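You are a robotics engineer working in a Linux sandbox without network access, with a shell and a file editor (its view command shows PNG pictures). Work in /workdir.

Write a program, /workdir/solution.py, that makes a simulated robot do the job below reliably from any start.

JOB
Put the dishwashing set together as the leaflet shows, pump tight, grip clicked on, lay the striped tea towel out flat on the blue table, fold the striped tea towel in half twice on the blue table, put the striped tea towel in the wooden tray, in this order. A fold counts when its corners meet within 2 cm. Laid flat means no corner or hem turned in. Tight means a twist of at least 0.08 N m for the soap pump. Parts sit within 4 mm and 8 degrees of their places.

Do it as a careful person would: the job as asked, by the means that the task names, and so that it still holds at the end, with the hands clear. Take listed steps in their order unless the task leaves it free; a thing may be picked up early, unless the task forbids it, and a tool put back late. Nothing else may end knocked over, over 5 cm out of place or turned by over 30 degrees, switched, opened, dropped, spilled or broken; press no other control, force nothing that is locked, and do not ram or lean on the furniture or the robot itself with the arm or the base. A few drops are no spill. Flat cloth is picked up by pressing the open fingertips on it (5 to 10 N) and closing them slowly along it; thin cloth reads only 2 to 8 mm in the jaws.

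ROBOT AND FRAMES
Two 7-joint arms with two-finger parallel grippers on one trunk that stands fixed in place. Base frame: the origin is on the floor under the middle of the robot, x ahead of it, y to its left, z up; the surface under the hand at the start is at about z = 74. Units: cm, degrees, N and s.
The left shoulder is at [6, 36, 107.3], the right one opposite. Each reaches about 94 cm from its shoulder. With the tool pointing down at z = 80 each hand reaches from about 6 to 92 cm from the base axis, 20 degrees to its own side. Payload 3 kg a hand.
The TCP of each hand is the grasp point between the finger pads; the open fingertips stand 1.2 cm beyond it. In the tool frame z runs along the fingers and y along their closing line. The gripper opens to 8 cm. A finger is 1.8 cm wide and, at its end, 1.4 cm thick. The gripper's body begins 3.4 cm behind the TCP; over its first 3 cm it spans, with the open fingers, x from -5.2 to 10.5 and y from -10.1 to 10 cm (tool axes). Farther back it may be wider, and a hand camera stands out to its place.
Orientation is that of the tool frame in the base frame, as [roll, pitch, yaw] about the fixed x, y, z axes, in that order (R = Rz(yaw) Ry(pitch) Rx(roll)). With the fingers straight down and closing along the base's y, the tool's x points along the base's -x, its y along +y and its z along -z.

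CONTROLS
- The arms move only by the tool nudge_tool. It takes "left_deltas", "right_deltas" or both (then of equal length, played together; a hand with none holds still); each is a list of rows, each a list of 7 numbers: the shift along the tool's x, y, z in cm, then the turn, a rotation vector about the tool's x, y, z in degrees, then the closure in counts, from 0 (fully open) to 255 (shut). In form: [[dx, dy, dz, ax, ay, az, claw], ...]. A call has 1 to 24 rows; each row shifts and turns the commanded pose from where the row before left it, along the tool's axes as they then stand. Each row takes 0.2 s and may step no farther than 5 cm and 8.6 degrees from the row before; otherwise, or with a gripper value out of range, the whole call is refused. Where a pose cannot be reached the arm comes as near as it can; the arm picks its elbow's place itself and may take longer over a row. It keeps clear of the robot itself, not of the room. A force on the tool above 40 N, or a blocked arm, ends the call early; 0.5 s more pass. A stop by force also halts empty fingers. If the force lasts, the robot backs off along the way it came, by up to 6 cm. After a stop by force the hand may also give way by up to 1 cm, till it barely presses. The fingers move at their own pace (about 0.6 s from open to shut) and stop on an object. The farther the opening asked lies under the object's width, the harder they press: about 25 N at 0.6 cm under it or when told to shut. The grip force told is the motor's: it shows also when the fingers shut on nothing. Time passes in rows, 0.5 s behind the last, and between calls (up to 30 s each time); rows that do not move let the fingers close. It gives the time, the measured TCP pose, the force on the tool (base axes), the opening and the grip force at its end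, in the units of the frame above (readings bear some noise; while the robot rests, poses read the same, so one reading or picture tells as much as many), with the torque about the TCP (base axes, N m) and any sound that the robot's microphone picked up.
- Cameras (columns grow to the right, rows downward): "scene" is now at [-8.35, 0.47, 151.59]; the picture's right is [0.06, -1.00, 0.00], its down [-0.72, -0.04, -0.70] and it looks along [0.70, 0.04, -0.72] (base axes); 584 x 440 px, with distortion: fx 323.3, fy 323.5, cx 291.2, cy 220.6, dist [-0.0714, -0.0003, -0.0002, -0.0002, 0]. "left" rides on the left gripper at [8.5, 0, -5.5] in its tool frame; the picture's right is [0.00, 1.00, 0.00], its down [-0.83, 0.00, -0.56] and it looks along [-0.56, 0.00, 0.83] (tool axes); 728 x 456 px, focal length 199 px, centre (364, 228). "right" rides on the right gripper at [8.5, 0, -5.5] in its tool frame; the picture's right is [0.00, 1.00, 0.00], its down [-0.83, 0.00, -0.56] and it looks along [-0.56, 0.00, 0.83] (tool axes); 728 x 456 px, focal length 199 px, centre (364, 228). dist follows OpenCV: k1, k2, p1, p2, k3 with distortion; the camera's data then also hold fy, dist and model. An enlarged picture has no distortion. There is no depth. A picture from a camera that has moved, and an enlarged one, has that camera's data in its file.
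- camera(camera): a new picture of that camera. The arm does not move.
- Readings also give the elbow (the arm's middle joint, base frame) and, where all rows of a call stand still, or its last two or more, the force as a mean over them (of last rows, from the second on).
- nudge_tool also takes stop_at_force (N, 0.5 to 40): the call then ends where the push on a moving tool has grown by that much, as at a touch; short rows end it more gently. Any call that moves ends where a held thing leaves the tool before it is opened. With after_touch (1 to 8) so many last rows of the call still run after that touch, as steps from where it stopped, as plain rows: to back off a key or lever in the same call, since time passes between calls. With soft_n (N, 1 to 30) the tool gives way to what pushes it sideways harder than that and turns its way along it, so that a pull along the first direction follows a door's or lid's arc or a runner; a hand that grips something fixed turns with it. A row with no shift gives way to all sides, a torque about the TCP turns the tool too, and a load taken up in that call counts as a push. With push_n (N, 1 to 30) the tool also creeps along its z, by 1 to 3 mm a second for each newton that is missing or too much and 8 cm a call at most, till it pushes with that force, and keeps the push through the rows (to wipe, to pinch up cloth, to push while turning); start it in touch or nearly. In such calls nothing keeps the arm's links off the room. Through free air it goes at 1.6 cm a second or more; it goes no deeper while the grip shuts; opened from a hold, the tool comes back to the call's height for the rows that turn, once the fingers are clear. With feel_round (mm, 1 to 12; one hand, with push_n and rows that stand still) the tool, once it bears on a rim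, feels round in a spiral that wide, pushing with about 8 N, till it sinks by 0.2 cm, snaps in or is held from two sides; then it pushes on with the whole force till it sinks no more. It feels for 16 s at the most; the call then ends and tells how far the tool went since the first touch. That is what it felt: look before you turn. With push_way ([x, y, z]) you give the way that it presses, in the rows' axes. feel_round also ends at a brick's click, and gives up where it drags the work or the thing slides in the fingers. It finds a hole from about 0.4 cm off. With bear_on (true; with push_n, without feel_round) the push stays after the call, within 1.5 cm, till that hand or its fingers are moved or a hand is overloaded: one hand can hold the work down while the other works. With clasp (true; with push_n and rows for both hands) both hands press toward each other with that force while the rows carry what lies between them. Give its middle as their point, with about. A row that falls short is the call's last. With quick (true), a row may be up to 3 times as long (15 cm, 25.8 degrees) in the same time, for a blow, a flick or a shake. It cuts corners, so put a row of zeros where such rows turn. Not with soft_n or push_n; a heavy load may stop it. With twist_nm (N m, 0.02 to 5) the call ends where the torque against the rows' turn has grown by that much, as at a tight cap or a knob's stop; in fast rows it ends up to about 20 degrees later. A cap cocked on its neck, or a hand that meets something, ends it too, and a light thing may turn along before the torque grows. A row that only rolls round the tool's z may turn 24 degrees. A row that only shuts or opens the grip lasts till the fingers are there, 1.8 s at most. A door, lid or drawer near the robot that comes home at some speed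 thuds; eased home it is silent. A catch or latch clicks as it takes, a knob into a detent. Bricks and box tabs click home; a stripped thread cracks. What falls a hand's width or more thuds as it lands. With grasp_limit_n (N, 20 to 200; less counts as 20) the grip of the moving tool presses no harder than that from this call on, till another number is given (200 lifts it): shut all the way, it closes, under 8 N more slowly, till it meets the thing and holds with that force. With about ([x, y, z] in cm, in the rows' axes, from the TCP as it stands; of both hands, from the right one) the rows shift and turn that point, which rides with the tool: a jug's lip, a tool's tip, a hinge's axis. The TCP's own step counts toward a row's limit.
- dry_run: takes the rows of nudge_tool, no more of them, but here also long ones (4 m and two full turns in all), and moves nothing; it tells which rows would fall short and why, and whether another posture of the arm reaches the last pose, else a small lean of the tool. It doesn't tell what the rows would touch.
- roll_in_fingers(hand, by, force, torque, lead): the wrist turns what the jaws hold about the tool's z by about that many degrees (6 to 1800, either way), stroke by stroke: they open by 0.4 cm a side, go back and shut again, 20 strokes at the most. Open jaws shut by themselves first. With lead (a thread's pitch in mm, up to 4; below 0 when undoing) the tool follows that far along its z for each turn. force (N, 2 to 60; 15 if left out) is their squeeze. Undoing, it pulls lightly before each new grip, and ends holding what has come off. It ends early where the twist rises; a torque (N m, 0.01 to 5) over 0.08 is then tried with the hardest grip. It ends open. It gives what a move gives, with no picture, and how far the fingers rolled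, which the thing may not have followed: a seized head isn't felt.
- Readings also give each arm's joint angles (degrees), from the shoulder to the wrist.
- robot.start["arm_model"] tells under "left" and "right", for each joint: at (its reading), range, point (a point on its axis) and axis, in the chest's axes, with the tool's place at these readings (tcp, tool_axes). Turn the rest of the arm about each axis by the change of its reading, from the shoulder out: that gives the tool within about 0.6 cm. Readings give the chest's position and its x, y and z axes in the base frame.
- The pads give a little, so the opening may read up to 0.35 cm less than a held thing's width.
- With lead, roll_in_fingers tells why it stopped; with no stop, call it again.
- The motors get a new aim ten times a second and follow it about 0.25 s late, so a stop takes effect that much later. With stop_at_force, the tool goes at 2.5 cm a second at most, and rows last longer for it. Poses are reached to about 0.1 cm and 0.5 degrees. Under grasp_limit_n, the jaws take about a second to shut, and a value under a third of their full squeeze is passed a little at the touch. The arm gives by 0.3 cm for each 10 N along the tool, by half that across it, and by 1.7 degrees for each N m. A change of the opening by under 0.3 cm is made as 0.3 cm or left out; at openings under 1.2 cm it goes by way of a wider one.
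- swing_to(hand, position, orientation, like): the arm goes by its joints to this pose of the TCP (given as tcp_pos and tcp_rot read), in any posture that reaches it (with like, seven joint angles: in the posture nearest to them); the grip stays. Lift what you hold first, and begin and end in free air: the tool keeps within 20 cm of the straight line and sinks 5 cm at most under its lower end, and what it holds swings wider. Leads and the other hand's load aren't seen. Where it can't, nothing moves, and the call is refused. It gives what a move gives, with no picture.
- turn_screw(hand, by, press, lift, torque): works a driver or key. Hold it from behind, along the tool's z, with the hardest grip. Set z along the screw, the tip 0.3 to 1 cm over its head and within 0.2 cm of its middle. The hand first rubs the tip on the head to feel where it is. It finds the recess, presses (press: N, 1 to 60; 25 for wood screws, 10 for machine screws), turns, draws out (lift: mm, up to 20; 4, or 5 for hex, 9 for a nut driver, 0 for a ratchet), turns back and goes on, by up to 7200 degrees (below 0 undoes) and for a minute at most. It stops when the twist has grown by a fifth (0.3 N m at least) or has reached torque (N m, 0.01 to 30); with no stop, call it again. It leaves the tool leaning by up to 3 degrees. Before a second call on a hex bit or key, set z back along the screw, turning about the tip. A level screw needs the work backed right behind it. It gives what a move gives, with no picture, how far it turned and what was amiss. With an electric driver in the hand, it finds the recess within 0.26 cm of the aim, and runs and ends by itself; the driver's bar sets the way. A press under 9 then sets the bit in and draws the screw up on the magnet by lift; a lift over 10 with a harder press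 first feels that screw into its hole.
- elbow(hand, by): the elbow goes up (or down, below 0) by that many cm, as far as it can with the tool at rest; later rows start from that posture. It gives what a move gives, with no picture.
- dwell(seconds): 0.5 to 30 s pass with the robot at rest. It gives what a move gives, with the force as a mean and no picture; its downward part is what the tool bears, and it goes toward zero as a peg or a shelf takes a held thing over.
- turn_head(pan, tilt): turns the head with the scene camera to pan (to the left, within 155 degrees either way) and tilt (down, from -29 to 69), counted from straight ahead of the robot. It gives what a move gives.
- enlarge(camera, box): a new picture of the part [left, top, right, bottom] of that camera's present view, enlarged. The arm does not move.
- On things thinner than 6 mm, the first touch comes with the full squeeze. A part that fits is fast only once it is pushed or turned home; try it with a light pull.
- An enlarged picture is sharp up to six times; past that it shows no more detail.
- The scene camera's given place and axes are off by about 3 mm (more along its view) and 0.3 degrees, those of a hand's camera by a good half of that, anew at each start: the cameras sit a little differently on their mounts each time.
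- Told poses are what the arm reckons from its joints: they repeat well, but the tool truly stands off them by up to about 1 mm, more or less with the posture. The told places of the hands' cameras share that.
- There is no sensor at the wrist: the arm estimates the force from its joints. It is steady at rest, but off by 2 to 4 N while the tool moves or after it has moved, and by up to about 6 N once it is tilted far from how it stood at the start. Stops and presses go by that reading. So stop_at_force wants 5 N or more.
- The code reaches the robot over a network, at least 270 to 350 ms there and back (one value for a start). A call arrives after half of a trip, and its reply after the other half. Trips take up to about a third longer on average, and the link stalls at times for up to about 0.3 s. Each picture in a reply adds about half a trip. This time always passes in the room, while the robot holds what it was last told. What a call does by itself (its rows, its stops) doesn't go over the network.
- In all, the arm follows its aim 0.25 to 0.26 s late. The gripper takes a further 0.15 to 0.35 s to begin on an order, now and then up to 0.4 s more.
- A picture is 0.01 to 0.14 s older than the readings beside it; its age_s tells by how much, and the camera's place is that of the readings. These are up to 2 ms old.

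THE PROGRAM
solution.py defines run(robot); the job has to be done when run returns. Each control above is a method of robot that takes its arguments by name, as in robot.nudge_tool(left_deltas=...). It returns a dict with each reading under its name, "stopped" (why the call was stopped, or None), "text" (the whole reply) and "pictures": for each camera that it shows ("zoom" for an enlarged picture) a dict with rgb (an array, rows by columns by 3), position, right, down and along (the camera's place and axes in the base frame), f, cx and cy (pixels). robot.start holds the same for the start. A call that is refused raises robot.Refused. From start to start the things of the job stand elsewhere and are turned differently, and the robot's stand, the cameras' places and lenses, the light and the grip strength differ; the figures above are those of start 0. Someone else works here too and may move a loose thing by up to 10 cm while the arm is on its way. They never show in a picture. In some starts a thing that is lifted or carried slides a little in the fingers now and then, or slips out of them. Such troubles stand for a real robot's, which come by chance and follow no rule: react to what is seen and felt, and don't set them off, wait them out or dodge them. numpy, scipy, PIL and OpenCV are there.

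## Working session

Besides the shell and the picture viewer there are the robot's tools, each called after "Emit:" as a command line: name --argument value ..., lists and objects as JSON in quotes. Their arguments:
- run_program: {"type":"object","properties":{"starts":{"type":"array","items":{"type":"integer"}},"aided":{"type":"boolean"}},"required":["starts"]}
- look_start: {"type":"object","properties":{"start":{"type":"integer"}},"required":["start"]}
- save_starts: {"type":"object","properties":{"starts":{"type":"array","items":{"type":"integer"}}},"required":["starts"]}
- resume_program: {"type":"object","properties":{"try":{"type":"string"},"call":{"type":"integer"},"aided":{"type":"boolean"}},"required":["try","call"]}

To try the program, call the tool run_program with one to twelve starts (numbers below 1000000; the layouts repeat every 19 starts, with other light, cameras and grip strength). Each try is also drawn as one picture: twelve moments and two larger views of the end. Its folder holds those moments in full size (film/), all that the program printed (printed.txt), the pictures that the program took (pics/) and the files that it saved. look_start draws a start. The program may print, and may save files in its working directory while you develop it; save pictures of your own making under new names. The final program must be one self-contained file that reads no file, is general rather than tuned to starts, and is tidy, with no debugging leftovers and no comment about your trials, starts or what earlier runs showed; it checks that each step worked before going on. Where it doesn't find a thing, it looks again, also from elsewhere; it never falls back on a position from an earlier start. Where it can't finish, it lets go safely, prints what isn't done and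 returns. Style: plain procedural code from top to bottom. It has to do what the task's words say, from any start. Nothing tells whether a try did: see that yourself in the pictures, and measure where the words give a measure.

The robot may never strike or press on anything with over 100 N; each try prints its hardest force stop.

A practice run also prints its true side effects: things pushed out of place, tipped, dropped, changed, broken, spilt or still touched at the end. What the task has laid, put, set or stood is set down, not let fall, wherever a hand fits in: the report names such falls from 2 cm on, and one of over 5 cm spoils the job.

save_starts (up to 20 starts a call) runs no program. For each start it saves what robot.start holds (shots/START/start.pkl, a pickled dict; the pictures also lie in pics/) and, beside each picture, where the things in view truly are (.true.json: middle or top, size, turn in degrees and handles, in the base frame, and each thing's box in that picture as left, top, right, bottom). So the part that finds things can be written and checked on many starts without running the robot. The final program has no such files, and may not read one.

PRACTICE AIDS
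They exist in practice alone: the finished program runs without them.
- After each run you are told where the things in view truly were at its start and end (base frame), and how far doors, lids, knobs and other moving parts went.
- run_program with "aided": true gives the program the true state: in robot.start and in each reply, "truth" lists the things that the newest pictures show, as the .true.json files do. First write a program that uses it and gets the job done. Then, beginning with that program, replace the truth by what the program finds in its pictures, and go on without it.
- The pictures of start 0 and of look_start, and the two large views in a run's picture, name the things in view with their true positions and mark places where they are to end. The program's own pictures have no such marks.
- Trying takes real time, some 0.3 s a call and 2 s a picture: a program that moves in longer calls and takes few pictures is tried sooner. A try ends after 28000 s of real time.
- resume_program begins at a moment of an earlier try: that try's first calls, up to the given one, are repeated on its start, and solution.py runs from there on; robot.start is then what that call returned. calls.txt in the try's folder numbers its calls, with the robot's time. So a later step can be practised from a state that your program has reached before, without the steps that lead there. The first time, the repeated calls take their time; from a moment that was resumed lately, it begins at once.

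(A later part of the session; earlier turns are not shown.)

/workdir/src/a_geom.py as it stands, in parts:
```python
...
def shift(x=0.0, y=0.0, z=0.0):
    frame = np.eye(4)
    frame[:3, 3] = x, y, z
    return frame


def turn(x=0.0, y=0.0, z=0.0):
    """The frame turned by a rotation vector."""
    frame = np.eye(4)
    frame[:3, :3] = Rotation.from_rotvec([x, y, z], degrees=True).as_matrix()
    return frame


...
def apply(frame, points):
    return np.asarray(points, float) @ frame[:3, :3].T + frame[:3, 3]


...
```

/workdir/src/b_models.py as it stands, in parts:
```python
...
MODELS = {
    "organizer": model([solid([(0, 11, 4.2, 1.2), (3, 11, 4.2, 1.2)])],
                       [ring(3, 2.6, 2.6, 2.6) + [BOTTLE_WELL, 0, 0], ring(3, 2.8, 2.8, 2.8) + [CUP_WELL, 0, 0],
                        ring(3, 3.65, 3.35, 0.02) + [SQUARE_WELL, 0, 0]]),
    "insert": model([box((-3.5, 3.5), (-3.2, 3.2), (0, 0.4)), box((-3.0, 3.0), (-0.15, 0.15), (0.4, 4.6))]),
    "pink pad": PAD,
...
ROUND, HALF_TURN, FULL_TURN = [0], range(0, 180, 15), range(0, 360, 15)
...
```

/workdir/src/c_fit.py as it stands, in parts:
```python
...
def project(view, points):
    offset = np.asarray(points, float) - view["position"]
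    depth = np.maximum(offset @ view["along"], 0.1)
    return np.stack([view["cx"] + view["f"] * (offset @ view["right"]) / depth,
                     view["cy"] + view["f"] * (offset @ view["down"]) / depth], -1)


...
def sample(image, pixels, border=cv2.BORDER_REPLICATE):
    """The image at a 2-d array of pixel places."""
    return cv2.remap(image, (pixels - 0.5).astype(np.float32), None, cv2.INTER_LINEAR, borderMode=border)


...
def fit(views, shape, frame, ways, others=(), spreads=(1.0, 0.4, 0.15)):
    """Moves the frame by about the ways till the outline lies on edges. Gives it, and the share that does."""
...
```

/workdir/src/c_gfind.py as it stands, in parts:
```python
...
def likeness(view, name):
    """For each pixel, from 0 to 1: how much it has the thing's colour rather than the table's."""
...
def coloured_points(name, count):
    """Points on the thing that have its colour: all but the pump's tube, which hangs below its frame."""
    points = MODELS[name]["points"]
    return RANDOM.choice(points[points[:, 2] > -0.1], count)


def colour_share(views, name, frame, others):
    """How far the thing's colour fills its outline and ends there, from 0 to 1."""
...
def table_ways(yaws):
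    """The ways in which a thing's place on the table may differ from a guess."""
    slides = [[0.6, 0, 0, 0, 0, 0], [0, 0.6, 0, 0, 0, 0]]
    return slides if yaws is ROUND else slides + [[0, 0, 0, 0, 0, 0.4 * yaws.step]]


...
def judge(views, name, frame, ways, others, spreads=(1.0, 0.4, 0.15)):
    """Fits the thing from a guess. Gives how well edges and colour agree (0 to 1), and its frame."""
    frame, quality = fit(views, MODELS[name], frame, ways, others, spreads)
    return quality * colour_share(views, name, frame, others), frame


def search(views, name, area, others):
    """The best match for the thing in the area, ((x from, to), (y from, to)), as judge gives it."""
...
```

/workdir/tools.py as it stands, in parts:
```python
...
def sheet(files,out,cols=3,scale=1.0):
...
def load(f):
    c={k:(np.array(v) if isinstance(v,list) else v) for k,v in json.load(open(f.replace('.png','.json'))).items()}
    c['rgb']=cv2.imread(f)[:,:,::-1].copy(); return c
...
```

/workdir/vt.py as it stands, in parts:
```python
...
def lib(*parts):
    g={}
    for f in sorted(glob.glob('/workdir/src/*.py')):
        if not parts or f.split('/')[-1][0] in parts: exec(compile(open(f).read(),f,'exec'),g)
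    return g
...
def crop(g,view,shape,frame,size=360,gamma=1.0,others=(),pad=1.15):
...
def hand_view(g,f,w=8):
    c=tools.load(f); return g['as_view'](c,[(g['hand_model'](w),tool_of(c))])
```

Emit:
run_program --starts '[2,14,17,12]' --aided true

```text
start 2: the program ran to its end; ended at 141 s after 50 calls; force stops 0; side effects: none; picture: runs/014_start2/film.png
truly, at the start (base frame, cm): stoneware organizer middle [71.3, 22.2, 75.5], turned -100.0 degrees; drain insert middle [56.0, 12.5, 76.3], turned 54.0 degrees; scouring pad middle [44.9, 31.0, 76.5], turned 121.0 degrees; scouring pad middle [50.7, 25.5, 76.5], turned 86.0 degrees; amber soap bottle middle [59.6, 0.3, 79.1], turned -158.0 degrees; brush cup middle [57.9, 24.8, 75.4], turned 114.0 degrees; dish soap cake middle [67.6, -0.1, 74.6], turned 73.0 degrees; pot brush head middle [45.4, 13.6, 76.3], turned 118.0 degrees; soap pump middle [43.0, 43.6, 76.2], turned 127.0 degrees; pot brush grip middle [49.9, 4.2, 75.8], turned 2.0 degrees; striped tea towel middle [67.2, -18.9, 76.6], its own corners [[68.8, -17.4, 74.6], [80.2, -15.6, 76.6], [68.4, -12.4, 76.0], [52.2, -23.0, 74.4]], 17% lying open; blue table top [69.9, -5.0, 74.0], turned -90.0 degrees; tray top [60.0, -42.0, 74.5], turned -90.0 degrees; pump stand middle [57.5, 34.0, 78.2], turned -90.0 degrees; leaflet middle [89.1, 27.2, 87.3], turned -89.0 degrees; wooden tray middle [60.0, -42.0, 75.1], turned -90.0 degrees
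truly, at the end (base frame, cm): stoneware organizer middle [71.3, 22.2, 75.5], turned -100.0 degrees; drain insert middle [56.0, 12.5, 76.3], turned 54.0 degrees; scouring pad middle [44.9, 31.0, 76.5], turned 121.0 degrees; scouring pad middle [50.7, 25.5, 76.5], turned 86.0 degrees; amber soap bottle middle [59.6, 0.3, 79.1], turned -158.0 degrees; brush cup middle [57.9, 24.8, 75.4], turned 114.0 degrees; dish soap cake middle [67.6, -0.1, 74.6], turned 73.0 degrees; pot brush head middle [45.4, 13.6, 76.3], turned 118.0 degrees; soap pump middle [43.0, 43.6, 76.2], turned 127.0 degrees; pot brush grip middle [49.9, 4.2, 75.8], turned 2.0 degrees; striped tea towel middle [67.2, -18.9, 76.6], its own corners [[68.8, -17.4, 74.6], [80.2, -15.6, 76.6], [68.4, -12.4, 76.0], [52.2, -23.0, 74.4]], 17% lying open; blue table top [69.9, -5.0, 74.0], turned -90.0 degrees; tray top [60.0, -42.0, 74.5], turned -90.0 degrees

start 14: the program ran to its end; ended at 154 s after 84 calls; force stops 0; side effects: st pad2 is still touched; picture: runs/014_start14/film.png
truly, at the start (base frame, cm): stoneware organizer middle [56.1, 29.3, 75.5], turned -90.0 degrees; drain insert middle [45.8, 24.2, 76.3], turned -170.0 degrees; scouring pad middle [36.7, 44.7, 76.5], turned -20.0 degrees; scouring pad middle [28.7, 37.6, 76.5], turned 82.0 degrees; amber soap bottle middle [42.7, 34.2, 79.1], turned -108.0 degrees; brush cup middle [32.9, 21.5, 75.4], turned -67.0 degrees; dish soap cake middle [53.9, 11.6, 74.6], turned -135.0 degrees; pot brush head middle [35.9, 5.1, 76.3], turned 169.0 degrees; soap pump middle [50.8, 52.6, 76.5], turned 174.0 degrees; pot brush grip middle [35.8, 38.2, 75.8], turned -178.0 degrees; striped tea towel middle [48.9, -5.9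, 76.4], its own corners [[52.1, -7.8, 74.1], [61.3, -0.6, 76.2], [48.1, -2.8, 80.3], [37.9, -16.8, 74.1]], 18% lying open; blue table top [54.9, 5.0, 74.0], turned -90.0 degrees; tray top [45.0, -32.0, 74.5], turned -90.0 degrees; pump stand middle [51.1, 47.4, 78.2], turned -61.0 degrees; leaflet middle [72.8, 25.4, 87.3], turned -93.0 degrees; wooden tray middle [45.0, -32.0, 75.1], turned -90.0 degrees
truly, at the end (base frame, cm): stoneware organizer middle [56.1, 29.3, 75.5], turned -90.0 degrees; drain insert middle [56.2, 22.9, 77.3], turned 90.0 degrees; scouring pad middle [36.7, 44.7, 76.5], turned -20.0 degrees; scouring pad middle [30.4, 62.1, 109.9], turned 90.0 degrees; amber soap bottle middle [42.7, 34.2, 79.1], turned -108.0 degrees; brush cup middle [32.9, 21.5, 75.4], turned -67.0 degrees; dish soap cake middle [53.9, 11.6, 74.6], turned -135.0 degrees; pot brush head middle [35.9, 5.1, 76.3], turned 169.0 degrees; soap pump middle [50.8, 52.6, 76.5], turned 174.0 degrees; pot brush grip middle [35.8, 38.2, 75.8], turned -178.0 degrees; striped tea towel middle [48.9, -5.9, 76.4], its own corners [[52.1, -7.8, 74.1], [61.3, -0.6, 76.2], [48.1, -2.8, 80.3], [37.9, -16.8, 74.1]], 18% lying open; blue table top [54.9, 5.0, 74.0], turned -90.0 degrees; tray top [45.0, -32.0, 74.5], turned -90.0 degrees; pump stand middle [51.1, 47.4, 78.2], turned -61.0 degrees

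start 17: the program ran to its end; ended at 203 s after 99 calls; force stops 0; side effects: none; picture: runs/014_start17/film.png
truly, at the start (base frame, cm): stoneware organizer middle [57.6, 33.3, 75.5], turned -98.0 degrees; drain insert middle [49.2, 13.5, 76.3], turned 77.0 degrees; scouring pad middle [38.2, 11.5, 76.5], turned 115.0 degrees; scouring pad middle [33.7, 26.5, 76.5], turned 155.0 degrees; amber soap bottle middle [45.9, 24.8, 79.1], turned -103.0 degrees; brush cup middle [28.3, 17.5, 75.4], turned 65.0 degrees; dish soap cake middle [38.2, -0.8, 74.6], turned -77.0 degrees; pot brush head middle [59.8, 14.9, 76.3], turned 82.0 degrees; soap pump middle [47.3, 40.7, 76.3], turned 126.0 degrees; pot brush grip middle [37.0, 19.3, 75.8], turned -72.0 degrees; striped tea towel middle [55.8, -10.2, 76.4], its own corners [[59.5, -12.6, 74.1], [69.9, -7.2, 75.4], [59.7, -3.7, 77.6], [46.7, -16.6, 77.6]], 19% lying open; blue table top [54.9, 0.0, 74.0], turned -90.0 degrees; tray top [45.0, -37.0, 74.5], turned -90.0 degrees; pump stand middle [42.4, 39.1, 78.2], turned -89.0 degrees; wooden tray middle [45.0, -37.0, 75.1], turned -90.0 degrees; leaflet middle [74.9, 31.0, 87.3], turned -90.0 degrees
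truly, at the end (base frame, cm): stoneware organizer middle [57.6, 33.3, 75.5], turned -98.0 degrees; drain insert middle [56.6, 27.0, 77.3], turned -98.0 degrees; scouring pad middle [38.2, 11.5, 76.5], turned 115.0 degrees; scouring pad middle [33.5, 26.5, 76.5], turned 156.0 degrees; amber soap bottle middle [45.9, 24.8, 79.1], turned -103.0 degrees; brush cup middle [28.3, 17.5, 75.4], turned 65.0 degrees; dish soap cake middle [38.2, -0.8, 74.6], turned -77.0 degrees; pot brush head middle [59.8, 14.9, 76.3], turned 82.0 degrees; soap pump middle [47.3, 40.7, 76.3], turned 126.0 degrees; pot brush grip middle [37.0, 19.3, 75.8], turned -72.0 degrees; striped tea towel middle [55.8, -10.2, 76.4], its own corners [[59.5, -12.6, 74.1], [69.9, -7.2, 75.4], [59.7, -3.7, 77.6], [46.7, -16.6, 77.6]], 19% lying open; blue table top [54.9, 0.0, 74.0], turned -90.0 degrees; tray top [45.0, -37.0, 74.5], turned -90.0 degrees; pump stand middle [42.4, 39.1, 78.2], turned -89.0 degrees

start 12: the program ran to its end; ended at 114 s after 55 calls; force stops 0; side effects: st grid is still touched; picture: runs/014_start12/film.png
truly, at the start (base frame, cm): stoneware organizer middle [61.8, 16.5, 75.5], turned -86.0 degrees; drain insert middle [49.4, 4.1, 76.3], turned 112.0 degrees; scouring pad middle [36.9, 23.6, 76.5], turned 180.0 degrees; scouring pad middle [46.5, 34.2, 76.5], turned 15.0 degrees; amber soap bottle middle [36.7, 36.8, 79.1], turned -87.0 degrees; brush cup middle [38.5, 10.1, 75.4], turned 123.0 degrees; dish soap cake middle [51.0, -6.7, 74.6], turned 5.0 degrees; pot brush head middle [43.2, -5.6, 76.3], turned -116.0 degrees; soap pump middle [53.3, 32.8, 76.2], turned 96.0 degrees; pot brush grip middle [58.4, -4.3, 75.8], turned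 50.0 degrees; striped tea towel middle [51.1, -22.5, 76.5], its own corners [[53.2, -21.4, 75.0], [64.2, -19.7, 76.9], [46.2, -19.4, 77.3], [41.8, -35.2, 74.5]], 19% lying open; blue table top [59.9, -15.0, 74.0], turned -90.0 degrees; tray top [50.0, -52.0, 74.5], turned -90.0 degrees; leaflet middle [78.6, 3.2, 87.3], turned -90.0 degrees; pump stand middle [47.7, 24.6, 78.2], turned -86.0 degrees
truly, at the end (base frame, cm): stoneware organizer middle [61.8, 16.5, 75.5], turned -86.0 degrees; drain insert middle [29.8, 62.0, 110.6], turned -180.0 degrees; scouring pad middle [36.9, 23.6, 76.5], turned 180.0 degrees; scouring pad middle [46.5, 34.2, 76.5], turned 15.0 degrees; amber soap bottle middle [36.7, 36.8, 79.1], turned -87.0 degrees; brush cup middle [38.5, 10.1, 75.4], turned 123.0 degrees; dish soap cake middle [51.0, -6.7, 74.6], turned 5.0 degrees; pot brush head middle [43.2, -5.6, 76.3], turned -116.0 degrees; soap pump middle [53.3, 32.8, 76.2], turned 96.0 degrees; pot brush grip middle [58.4, -4.3, 75.8], turned 50.0 degrees; striped tea towel middle [51.1, -22.5, 76.5], its own corners [[53.2, -21.4, 75.0], [64.2, -19.7, 76.9], [46.2, -19.4, 77.3], [41.8, -35.2, 74.5]], 19% lying open; blue table top [59.9, -15.0, 74.0], turned -90.0 degrees; tray top [50.0, -52.0, 74.5], turned -90.0 degrees; knurled thumb nut middle [41.0, 79.0, 74.8], turned -90.0 degrees; wooden tray middle [50.0, -52.0, 75.1], turned -90.0 degrees; post cap middle [53.0, 67.0, 75.1], turned -90.0 degrees
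```

```bash
cd /workdir; for s in 2 14 17 12; do echo == $s; grep -v ' find ' runs/014_start$s/log.txt | cut -c1-210 | tail -22; done; head -14 runs/014_start2/log.txt
```

```text
== 2
  68.9 calibrate [-0.00 -0.15 -0.65] [0.189]
  68.9 plan insert 2.37 [56 13 78 -125 -0 -0] [70 15 79 -100 -0 -0]
  78.6 recheck insert 0.66 e[-0.36 -0.35 0.00] y-0.2
  78.6 SETBACK the insert lies a little aside
  84.2 plan insert 2.37 [56 12 78 -127 0 -0] [70 15 79 -100 -0 -0]
  92.5 recheck insert 0.68 e[-0.38 -0.34 0.00] y-0.3
  92.5 SETBACK the insert lies a little aside
  98.1 plan insert 2.37 [56 12 78 -126 -0 -0] [70 15 79 -100 -0 -0]
 106.3 recheck insert 0.68 e[-0.36 -0.35 0.00] y-0.2
 106.3 SETBACK the insert lies a little aside
 111.9 plan insert 2.37 [56 12 78 -126 0 0] [70 15 79 -100 -0 -0]
 120.2 recheck insert 0.64 e[-0.29 -0.28 0.00] y-0.4
 120.2 SETBACK the insert lies a little aside
 125.8 plan insert 2.37 [56 12 78 -125 0 -0] [70 15 79 -100 -0 -0]
 134.1 recheck insert 0.63 e[-0.39 -0.36 0.00] y-0.3
 134.1 SETBACK the insert lies a little aside
 134.1 GAVE UP the insert could not be put in its place
== 14
  94.0 grip insert 0.27 37.6 q [22 19 5 150 -7 11 44]
 100.0 held insert w 0.26 kin e[-0.04 -0.01 -0.03] y-0.3 0.41 slide [0.18 -0.00 -0.40] 3.3
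 100.0 target organizer 0.76 e[0.06 -0.00 0.00] y0.3
 104.0 above insert [6.60 0.10 5.30] yaw 180 tilt 3 F [-1.2, -0.2, 1.9] 
 105.5 lowered insert 2.20 [6.60 0.20 5.10] yaw 180 tilt 3 F [-0.2, 0.0, 1.0] stopped in row 3 (left hand): the force on the tool changed by as much as was asked; the commanded pose now lies on the row's line, 
 109.5 held insert w 0.26 kin e[-0.06 0.16 0.42] y0.3 tilt3/0 0.46 slide [-0.09 -0.00 0.40] -3.6
 109.5 target organizer 0.74 e[0.05 0.03 0.00] y0.3
 113.3 above insert [6.40 0.10 5.70] yaw 180 tilt 1 F [-0.9, 0.4, 0.0] 
 116.1 lowered insert 0.12 [6.40 0.20 3.40] yaw 180 tilt 0 F [-0.7, 0.0, -0.2] 
 121.7 verify insert 0.60 e[0.08 -0.31 -0.10] y-0.0 off [0.10 -0.34 -0.10]
 121.7 seated insert [6.40 0.10 3.30] yaw 180 tilt 0 F [-0.7, 0.6, 0.9] 
 121.7 plan pink pad 2.29 [43 16 78 -8 -0 -0] [58 23 80 0 -0 -0]
 121.7 aside pink pad 6.4 [29 38 78 -8 15 -0] [43 16 74] 0
 130.0 recheck pink pad 0.76 e[0.08 0.03 0.00] y0.3
 136.6 grip pink pad 5.22 6.0 q [-100 -11 110 174 32 21 -31]
 138.2    ! nudge_tool stopped in row 1 (left hand): the held thing left the tool; the commanded pose is now the measured one ['stopped in row 1 (left hand): the held thing left the tool; the commanded pose is 
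 138.2 SETBACK the pink pad slipped out of the fingers
 140.5 plan pink pad 2.27 [43 16 78 -2 0 -0] [58 23 80 0 -0 -0]
 140.5 aside pink pad 2.5 [45 42 79 -92 -0 -0] [43 16 74] 0
 148.3 recheck pink pad 0.00 e[1.29 1.48 -7.60] y-88.6 tilt15/0
 148.3 SETBACK the pink pad is not where it was
 148.3 GAVE UP the pink pad is not where it was
== 17
 118.4 plan pink pad 1.91 [34 27 79 -115 -0 -0] [58 27 81 -8 -0 -0]
 125.5 recheck pink pad 0.82 e[0.01 0.13 0.00] y-0.4
 130.2    ! nudge_tool  ["left hand out of reach, approached as far as the arm can: row 11 (row 11: the arm would meet the robot's body; short by 0.4 cm and 0.0 degrees)"]
 132.2 grip pink pad 5.12 0.1 q [116 -2 -102 174 -16 6 -85]
 134.7    ! nudge_tool  ['left hand out of reach, approached as far as the arm can: row 1 (row 1: joint 4 at its end (1 is at the shoulder); short by 0.5 cm and 0.0 degrees)']
 136.6 SETBACK the fingers shut to 5.12 cm on the pink pad
 141.2 plan pink pad 1.89 [34 27 79 65 -0 -0] [58 27 81 -8 -0 -0]
 147.4 recheck pink pad 0.84 e[0.01 0.14 0.00] y-0.5
 151.9    ! nudge_tool  ["left hand out of reach, approached as far as the arm can: row 10 (row 10: the arm would meet the robot's body; short by 0.4 cm and 0.0 degrees)"]
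 153.9 grip pink pad 5.1 0.1 q [103 -2 -91 174 -22 7 99]
 158.1 SETBACK the fingers shut to 5.1 cm on the pink pad
 161.5 plan pink pad 1.88 [34 27 79 66 -0 -0] [58 27 81 -8 -0 -0]
 167.7 recheck pink pad 0.82 e[0.01 0.18 0.00] y-0.5
 172.1    ! nudge_tool  ["left hand out of reach, approached as far as the arm can: row 10 (row 10: the arm would meet the robot's body; short by 0.5 cm and 0.0 degrees)"]
 173.9 grip pink pad 5.1 0.2 q [100 -3 -89 174 -25 7 101]
 178.0 SETBACK the fingers shut to 5.1 cm on the pink pad
 181.5 plan pink pad 1.88 [34 27 79 65 -0 -0] [58 27 81 -8 -0 -0]
 187.5 recheck pink pad 0.81 e[0.00 0.18 0.00] y-0.6
 192.1    ! nudge_tool  ["left hand out of reach, approached as far as the arm can: row 10 (row 10: the arm would meet the robot's body; short by 0.3 cm and 0.0 degrees)"]
 194.0 grip pink pad 5.1 0.1 q [107 -2 -95 174 -21 6 99]
 198.3 SETBACK the fingers shut to 5.1 cm on the pink pad
 198.3 GAVE UP the pink pad could not be put in its place
== 12
  56.3 calibrate [-0.07 0.27 -0.31] [0.003]
  56.3 plan insert 1.92 [49 4 78 -68 -0 -0] [62 10 79 -86 -0 -0]
  63.3 recheck insert 0.65 e[0.11 -0.13 0.00] y0.3
  69.6 grip insert 0.28 20.0 q [25 30 10 127 -13 23 -22]
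  73.8 held insert w 0.28 kin e[-0.01 -0.15 -0.01] y-0.1 0.42 slide [0.02 -0.00 -0.09] 0.7
  73.8 target organizer 0.67 e[0.04 0.04 0.00] y-0.1
  77.6 above insert [6.12 0.07 5.70] yaw 180 tilt 0 F [0.1, 0.7, 0.6] 
  79.1 lowered insert 1.95 [6.32 0.06 5.20] yaw 180 tilt 0 F [-0.6, 0.9, 0.3] stopped in row 4 (left hand): the force on the tool changed by as much as was asked; the commanded pose now lies on the row's line, 
  83.2 held insert w 0.28 kin e[-0.09 -0.19 -0.01] y-0.1 0.36 slide [0.00 0.00 0.25] -1.8
  83.2 target organizer 0.65 e[0.04 0.04 0.00] y0.3
  86.8 above insert [6.23 0.17 5.70] yaw 181 tilt 0 F [0.8, 0.2, 1.4] 
  88.6 lowered insert 1.99 [6.23 0.17 5.30] yaw 180 tilt 0 F [0.9, -0.1, 1.7] stopped in row 5 (left hand): the force on the tool changed by as much as was asked; the commanded pose now lies on the row's line, 
  92.7 held insert w 0.28 kin e[-0.04 -0.14 -0.04] y-0.5 0.36 slide [-0.02 0.00 0.16] -1.9
  92.7 target organizer 0.65 e[0.06 0.03 0.00] y0.0
  96.4 above insert [6.22 0.07 5.70] yaw 180 tilt 0 F [0.2, -0.1, 0.3] 
  97.9 lowered insert 2.01 [6.12 0.07 5.30] yaw 180 tilt 0 F [0.8, 0.7, 0.7] stopped in row 3 (left hand): the force on the tool changed by as much as was asked; the commanded pose now lies on the row's line, a
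 101.7 held insert w 0.28 kin e[-0.04 -0.16 0.04] y0.1 0.37 slide [-0.00 0.00 0.16] -1.9
 101.7 target organizer 0.61 e[0.04 0.02 0.00] y0.4
 105.3 above insert [6.23 0.17 5.60] yaw 181 tilt 1 F [1.2, -0.1, 1.1] 
 107.1 lowered insert 2.02 [6.23 0.17 5.30] yaw 181 tilt 0 F [0.1, 0.2, 1.2] stopped in row 5 (left hand): the force on the tool changed by as much as was asked; the commanded pose now lies on the row's line, a
 108.1 SETBACK the insert did not go into its place
 108.1 GAVE UP the insert did not go into its place
   5.5 find tray 0.70 @[59.94 -41.20 75.10]
  15.1 find organizer 0.53 e[0.07 -0.35 0.00] y-0.3
  15.1 find stand 0.66 @[57.79 33.91 78.25]
  15.1 find pink pad 0.75 e[0.34 0.02 0.00] y0.7
  15.1 find blue pad 0.62 e[0.31 -0.02 0.00] y-3.2
  15.1 find bottle 0.28 e[0.38 -1.97 0.00]
  15.1 find cake 0.64 e[0.17 0.12 0.00]
  15.1 find brush head 0.55 e[0.40 -0.22 0.00]
  15.1 find brush grip 0.50 e[0.34 0.09 0.05]
  15.1 find insert 0.50 e[0.28 0.02 0.00] y1.4
  15.1 find cup 0.57 e[0.38 -0.11 0.05]
  15.1 find pump 0.52 e[0.56 -0.35 0.08] tilt102/102
  48.9 find bottle 0.25 e[-21.10 18.12 0.00]
  52.1 find bottle 0.28 e[31.23 21.65 0.00]
```

```bash
cd /workdir && grep find runs/014_start2/log.txt | tail -4; rm -f v.png; python - <<'E'
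import tools,glob
f=sorted(glob.glob('runs/014_start2/pics/*.png')); print([x.split('/')[-1] for x in f][:16])
tools.sheet([f[i] for i in (4,5,6,9,10,11)],'v.png',2,0.9)
E
```

```text
  84.2 find insert 0.75 e[0.48 -0.13 0.00] y-0.6
  98.1 find insert 0.76 e[0.46 -0.13 0.00] y0.1
 111.9 find insert 0.77 e[0.47 -0.16 0.00] y-0.0
 125.8 find insert 0.74 e[0.42 -0.12 0.00] y1.1
['000_left.png', '000_right.png', '000_scene.png', '003_zoom.png', '006_zoom.png', '008_zoom.png', '011_zoom.png', '013_zoom.png', '016_zoom.png', '018_zoom.png', '021_zoom.png', '024_zoom.png', '030_zoom.png', '033_zoom.png', '038_zoom.png', '041_zoom.png']
```

View /workdir/v.png

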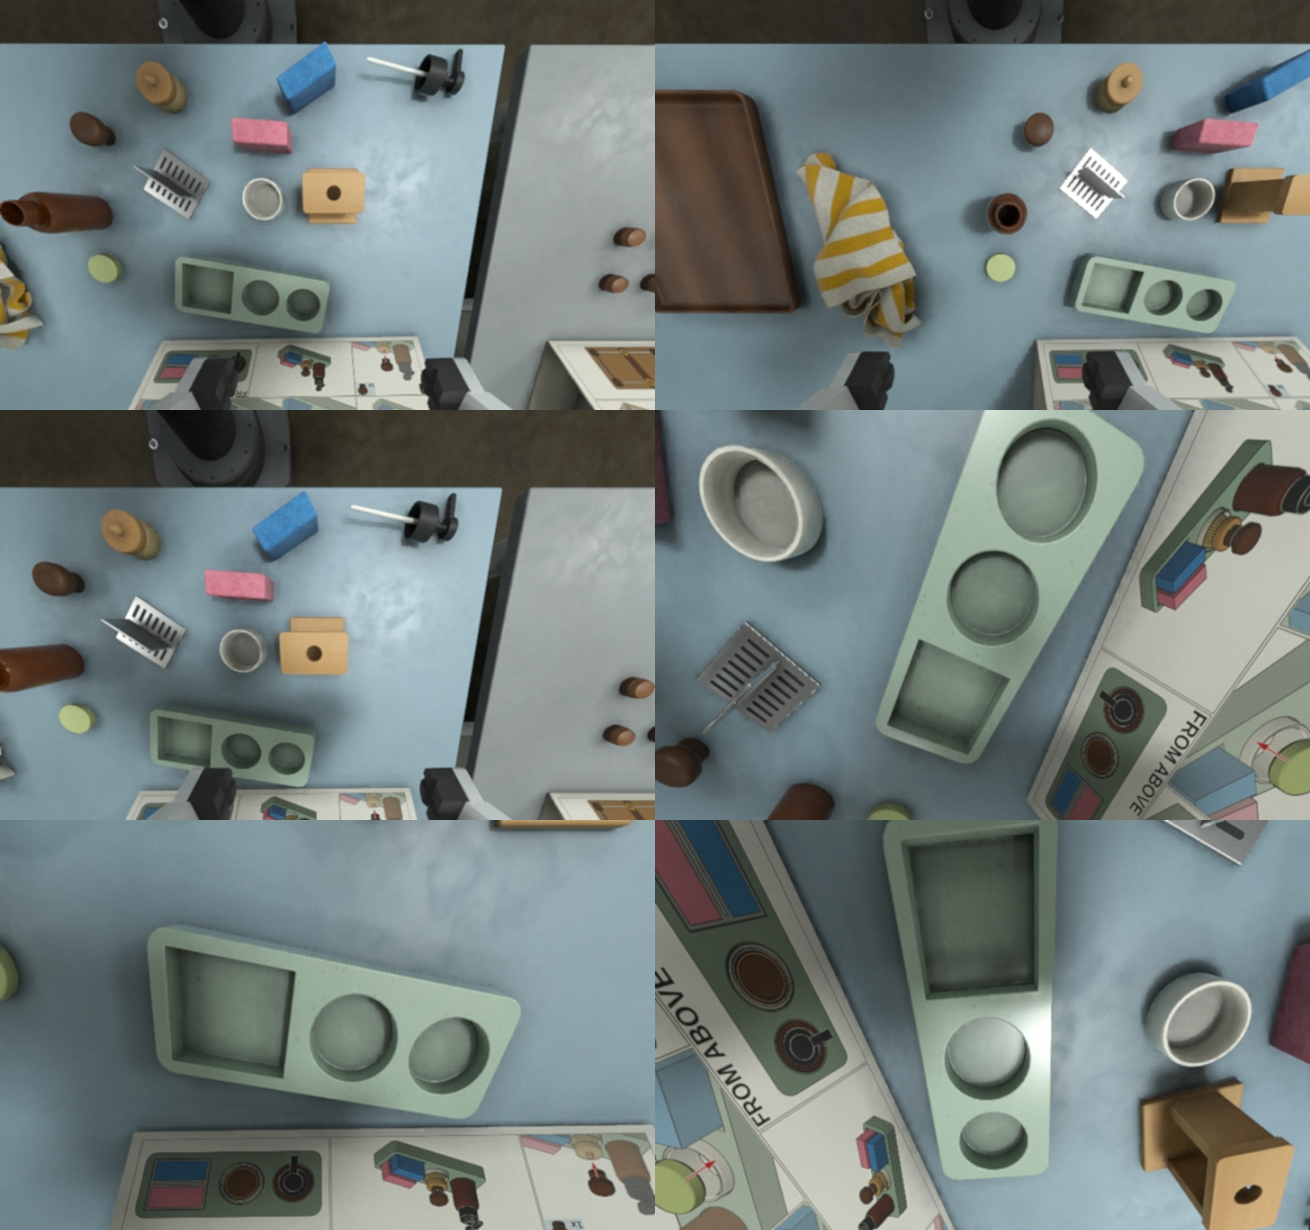

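```bash
cd /workdir && cat > /tmp/t10.py <<'E'
import sys; sys.path.insert(0,'/workdir')
from vt import *
g=lib('a','b','c'); globals().update(g); ims=[]
f=sorted(glob.glob('/workdir/runs/014_start2/pics/*.png'))
vs=[hand_view(g,f[k]) for k in (4,5)]
F=shift(59.6+.35,.3-.1,74)
for v in vs:
    P=apply(F,coloured_points('bottle',300)); P+=.15*(P.mean(0)-P); s=sample(v['shades'],project(v,P)[None])[0]; print(s.mean(0),s.std(0),v['table_blueness'])
    print(sample(likeness(v,'bottle'),project(v,P)[None]).mean())
    ims.append(crop(g,v,MODELS['bottle'],F,380,gamma=.6))
print(fit(vs,MODELS['bottle'],F,table_ways(ROUND))[1],colour_share(vs,'bottle',F,[]))
print(search(vs,'bottle',((40,84),(-33,55)),[]))
O=shift(71.3,22.2,74)@turn(z=-100)
for k in (9,10,11):
    v=hand_view(g,f[k]); ways = table_ways(range(0, 360, 6)) + [[0, 0, 0.3, 0, 0, 0]]
    for rep in range(3):
        q,G=judge([v],'organizer',shift(.07,-.35)@O,ways,[],(1.2,.6,.3,.1)); print(k,round(q,2),np.round(G[:3,3]-O[:3,3],2))
    ims.append(crop(g,v,MODELS['organizer'],G,380))
tools.sheet(ims,'v.png',5)
E
rm -f v.png; python /tmp/t10.py
```

```text
[-1.0026201   0.4895376  -0.58348507] [0.2572473  0.11234587 0.19681405] 0.27079296
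0.8654287
[-1.0873833   0.44983658 -0.47185537] [0.50337243 0.09701052 0.13092789] 0.26783347
0.82751274
0.6399974640828187 0.8393344
(np.float64(0.5448120113102882), array([[ 1.        ,  0.        ,  0.        , 60.00285107],
       [ 0.        ,  1.        ,  0.        ,  0.67010343],
       [ 0.        ,  0.        ,  1.        , 74.        ],
       [ 0.        ,  0.        ,  0.        ,  1.        ]]))
9 0.74 [ 0.2  -0.41 -0.61]
9 0.74 [ 0.19 -0.43 -0.64]
9 0.74 [ 0.19 -0.43 -0.63]
10 0.73 [ 0.47 -0.06 -0.62]
10 0.73 [ 0.47 -0.06 -0.62]
10 0.72 [ 0.48 -0.07 -0.61]
11 0.63 [ 0.21  0.3  -0.66]
11 0.64 [ 0.19  0.31 -0.65]
11 0.64 [ 0.21  0.3  -0.66]
```

View /workdir/v.png

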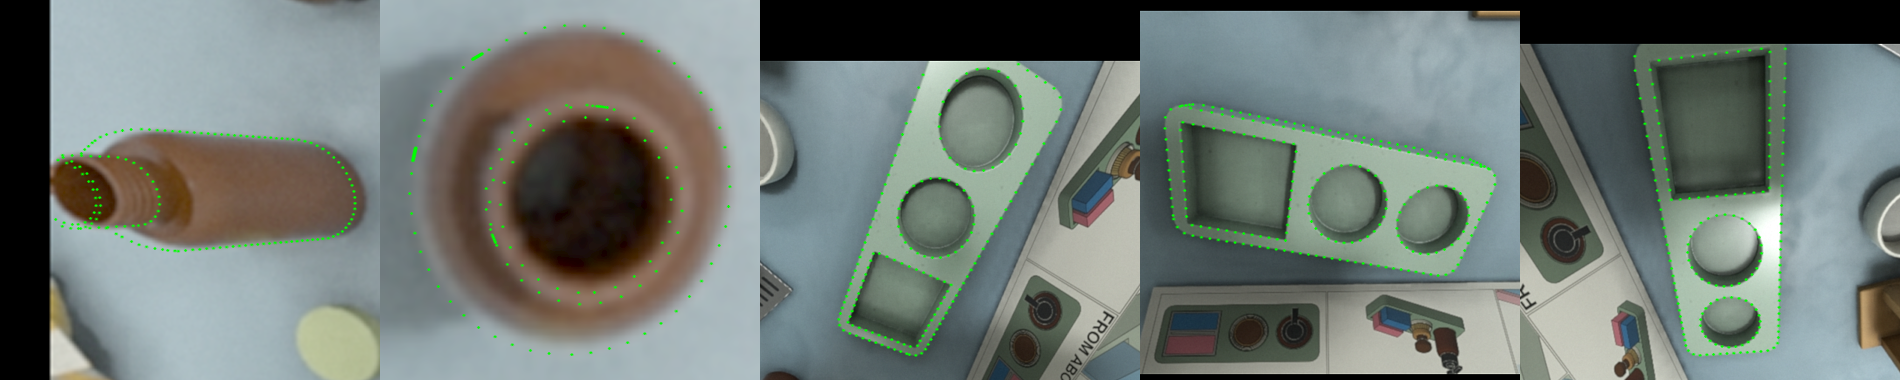

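```bash
cd /workdir && sed -n 12,17p runs/014_start2/log.txt; grep -h calibrate runs/01[04]_*/log.txt; cat runs/014_start2/calls.txt | sed -n 6,26p | tr '\n' ';'; python - <<'E'
import pickle,numpy as np
d=pickle.load(open('shots/2/start.pkl','rb')); m=d['arm_model']['left']
print(m.keys() if hasattr(m,'keys') else m)
print(m)
E
```

```text
  15.1 find pump 0.52 e[0.56 -0.35 0.08] tilt102/102
  48.9 find bottle 0.25 e[-21.10 18.12 0.00]
  52.1 find bottle 0.28 e[31.23 21.65 0.00]
  56.2 find bottle 0.44 e[-0.03 -0.05 0.00]
  68.9 calibrate [-0.00 -0.15 -0.65] [0.189]
  68.9 plan insert 2.37 [56 13 78 -125 -0 -0] [70 15 79 -100 -0 -0]
  56.1 calibrate [0.19 0.02 -0.21] [0.004]
  54.0 calibrate [0.23 -0.20 -0.13] [0.005]
  56.3 calibrate [-0.07 0.27 -0.31] [0.003]
  55.8 calibrate [0.02 0.02 0.24] [0.002]
  56.2 calibrate [0.19 0.01 -0.20] [0.003]
  68.9 calibrate [-0.00 -0.15 -0.65] [0.189]
6 15.5 s enlarge;7 48.9 s nudge_tool;8 49.3 s enlarge;9 52.1 s nudge_tool;10 52.5 s enlarge;11 56.2 s nudge_tool;12 56.5 s enlarge;13 61.0 s nudge_tool;14 61.4 s enlarge;15 65.0 s nudge_tool;16 65.3 s enlarge;17 68.9 s nudge_tool;18 69.3 s enlarge;19 70.1 s dry_run;20 70.5 s dry_run;21 77.0 s nudge_tool;22 78.6 s nudge_tool;23 79.0 s enlarge;24 84.2 s nudge_tool;25 84.6 s enlarge;26 87.3 s dry_run;dict_keys(['at', 'range', 'point', 'axis', 'slides', 'tcp', 'tool_axes'])
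{'at': [5.7, 7.27, 2.26, 117.82, -0.35, 54.92, 8.12], 'range': [[-164.0, 164.0], [-99.0, 99.0], [-164.0, 164.0], [6.0, 174.0], [-164.0, 164.0], [-33.0, 179.0], [-209.0, 119.0]], 'point': [[6.0, 36.0, 0.0], [6.0, 36.0, 0.0], [9.98, 35.6, 31.35], [18.08, 34.47, 30.3], [53.89, 29.4, 14.98], [53.89, 29.4, 14.98], [62.6, 28.15, 4.28]], 'axis': [[0.0, 0.0, -1.0], [0.0992, 0.9951, 0.0], [-0.1259, 0.0126, -0.992], [0.1381, 0.9904, -0.005], [-0.8101, 0.1158, 0.5748], [0.1415, 0.9899, 0.0], [0.0, 0.0, 1.0]], 'slides': [False, False, False, False, False, False, False], 'tcp': [62.6, 28.15, -5.72], 'tool_axes': [[-1.0, 0.0003, 0.0], [0.0003, 1.0, 0.0], [0.0, 0.0, -1.0]]}
```

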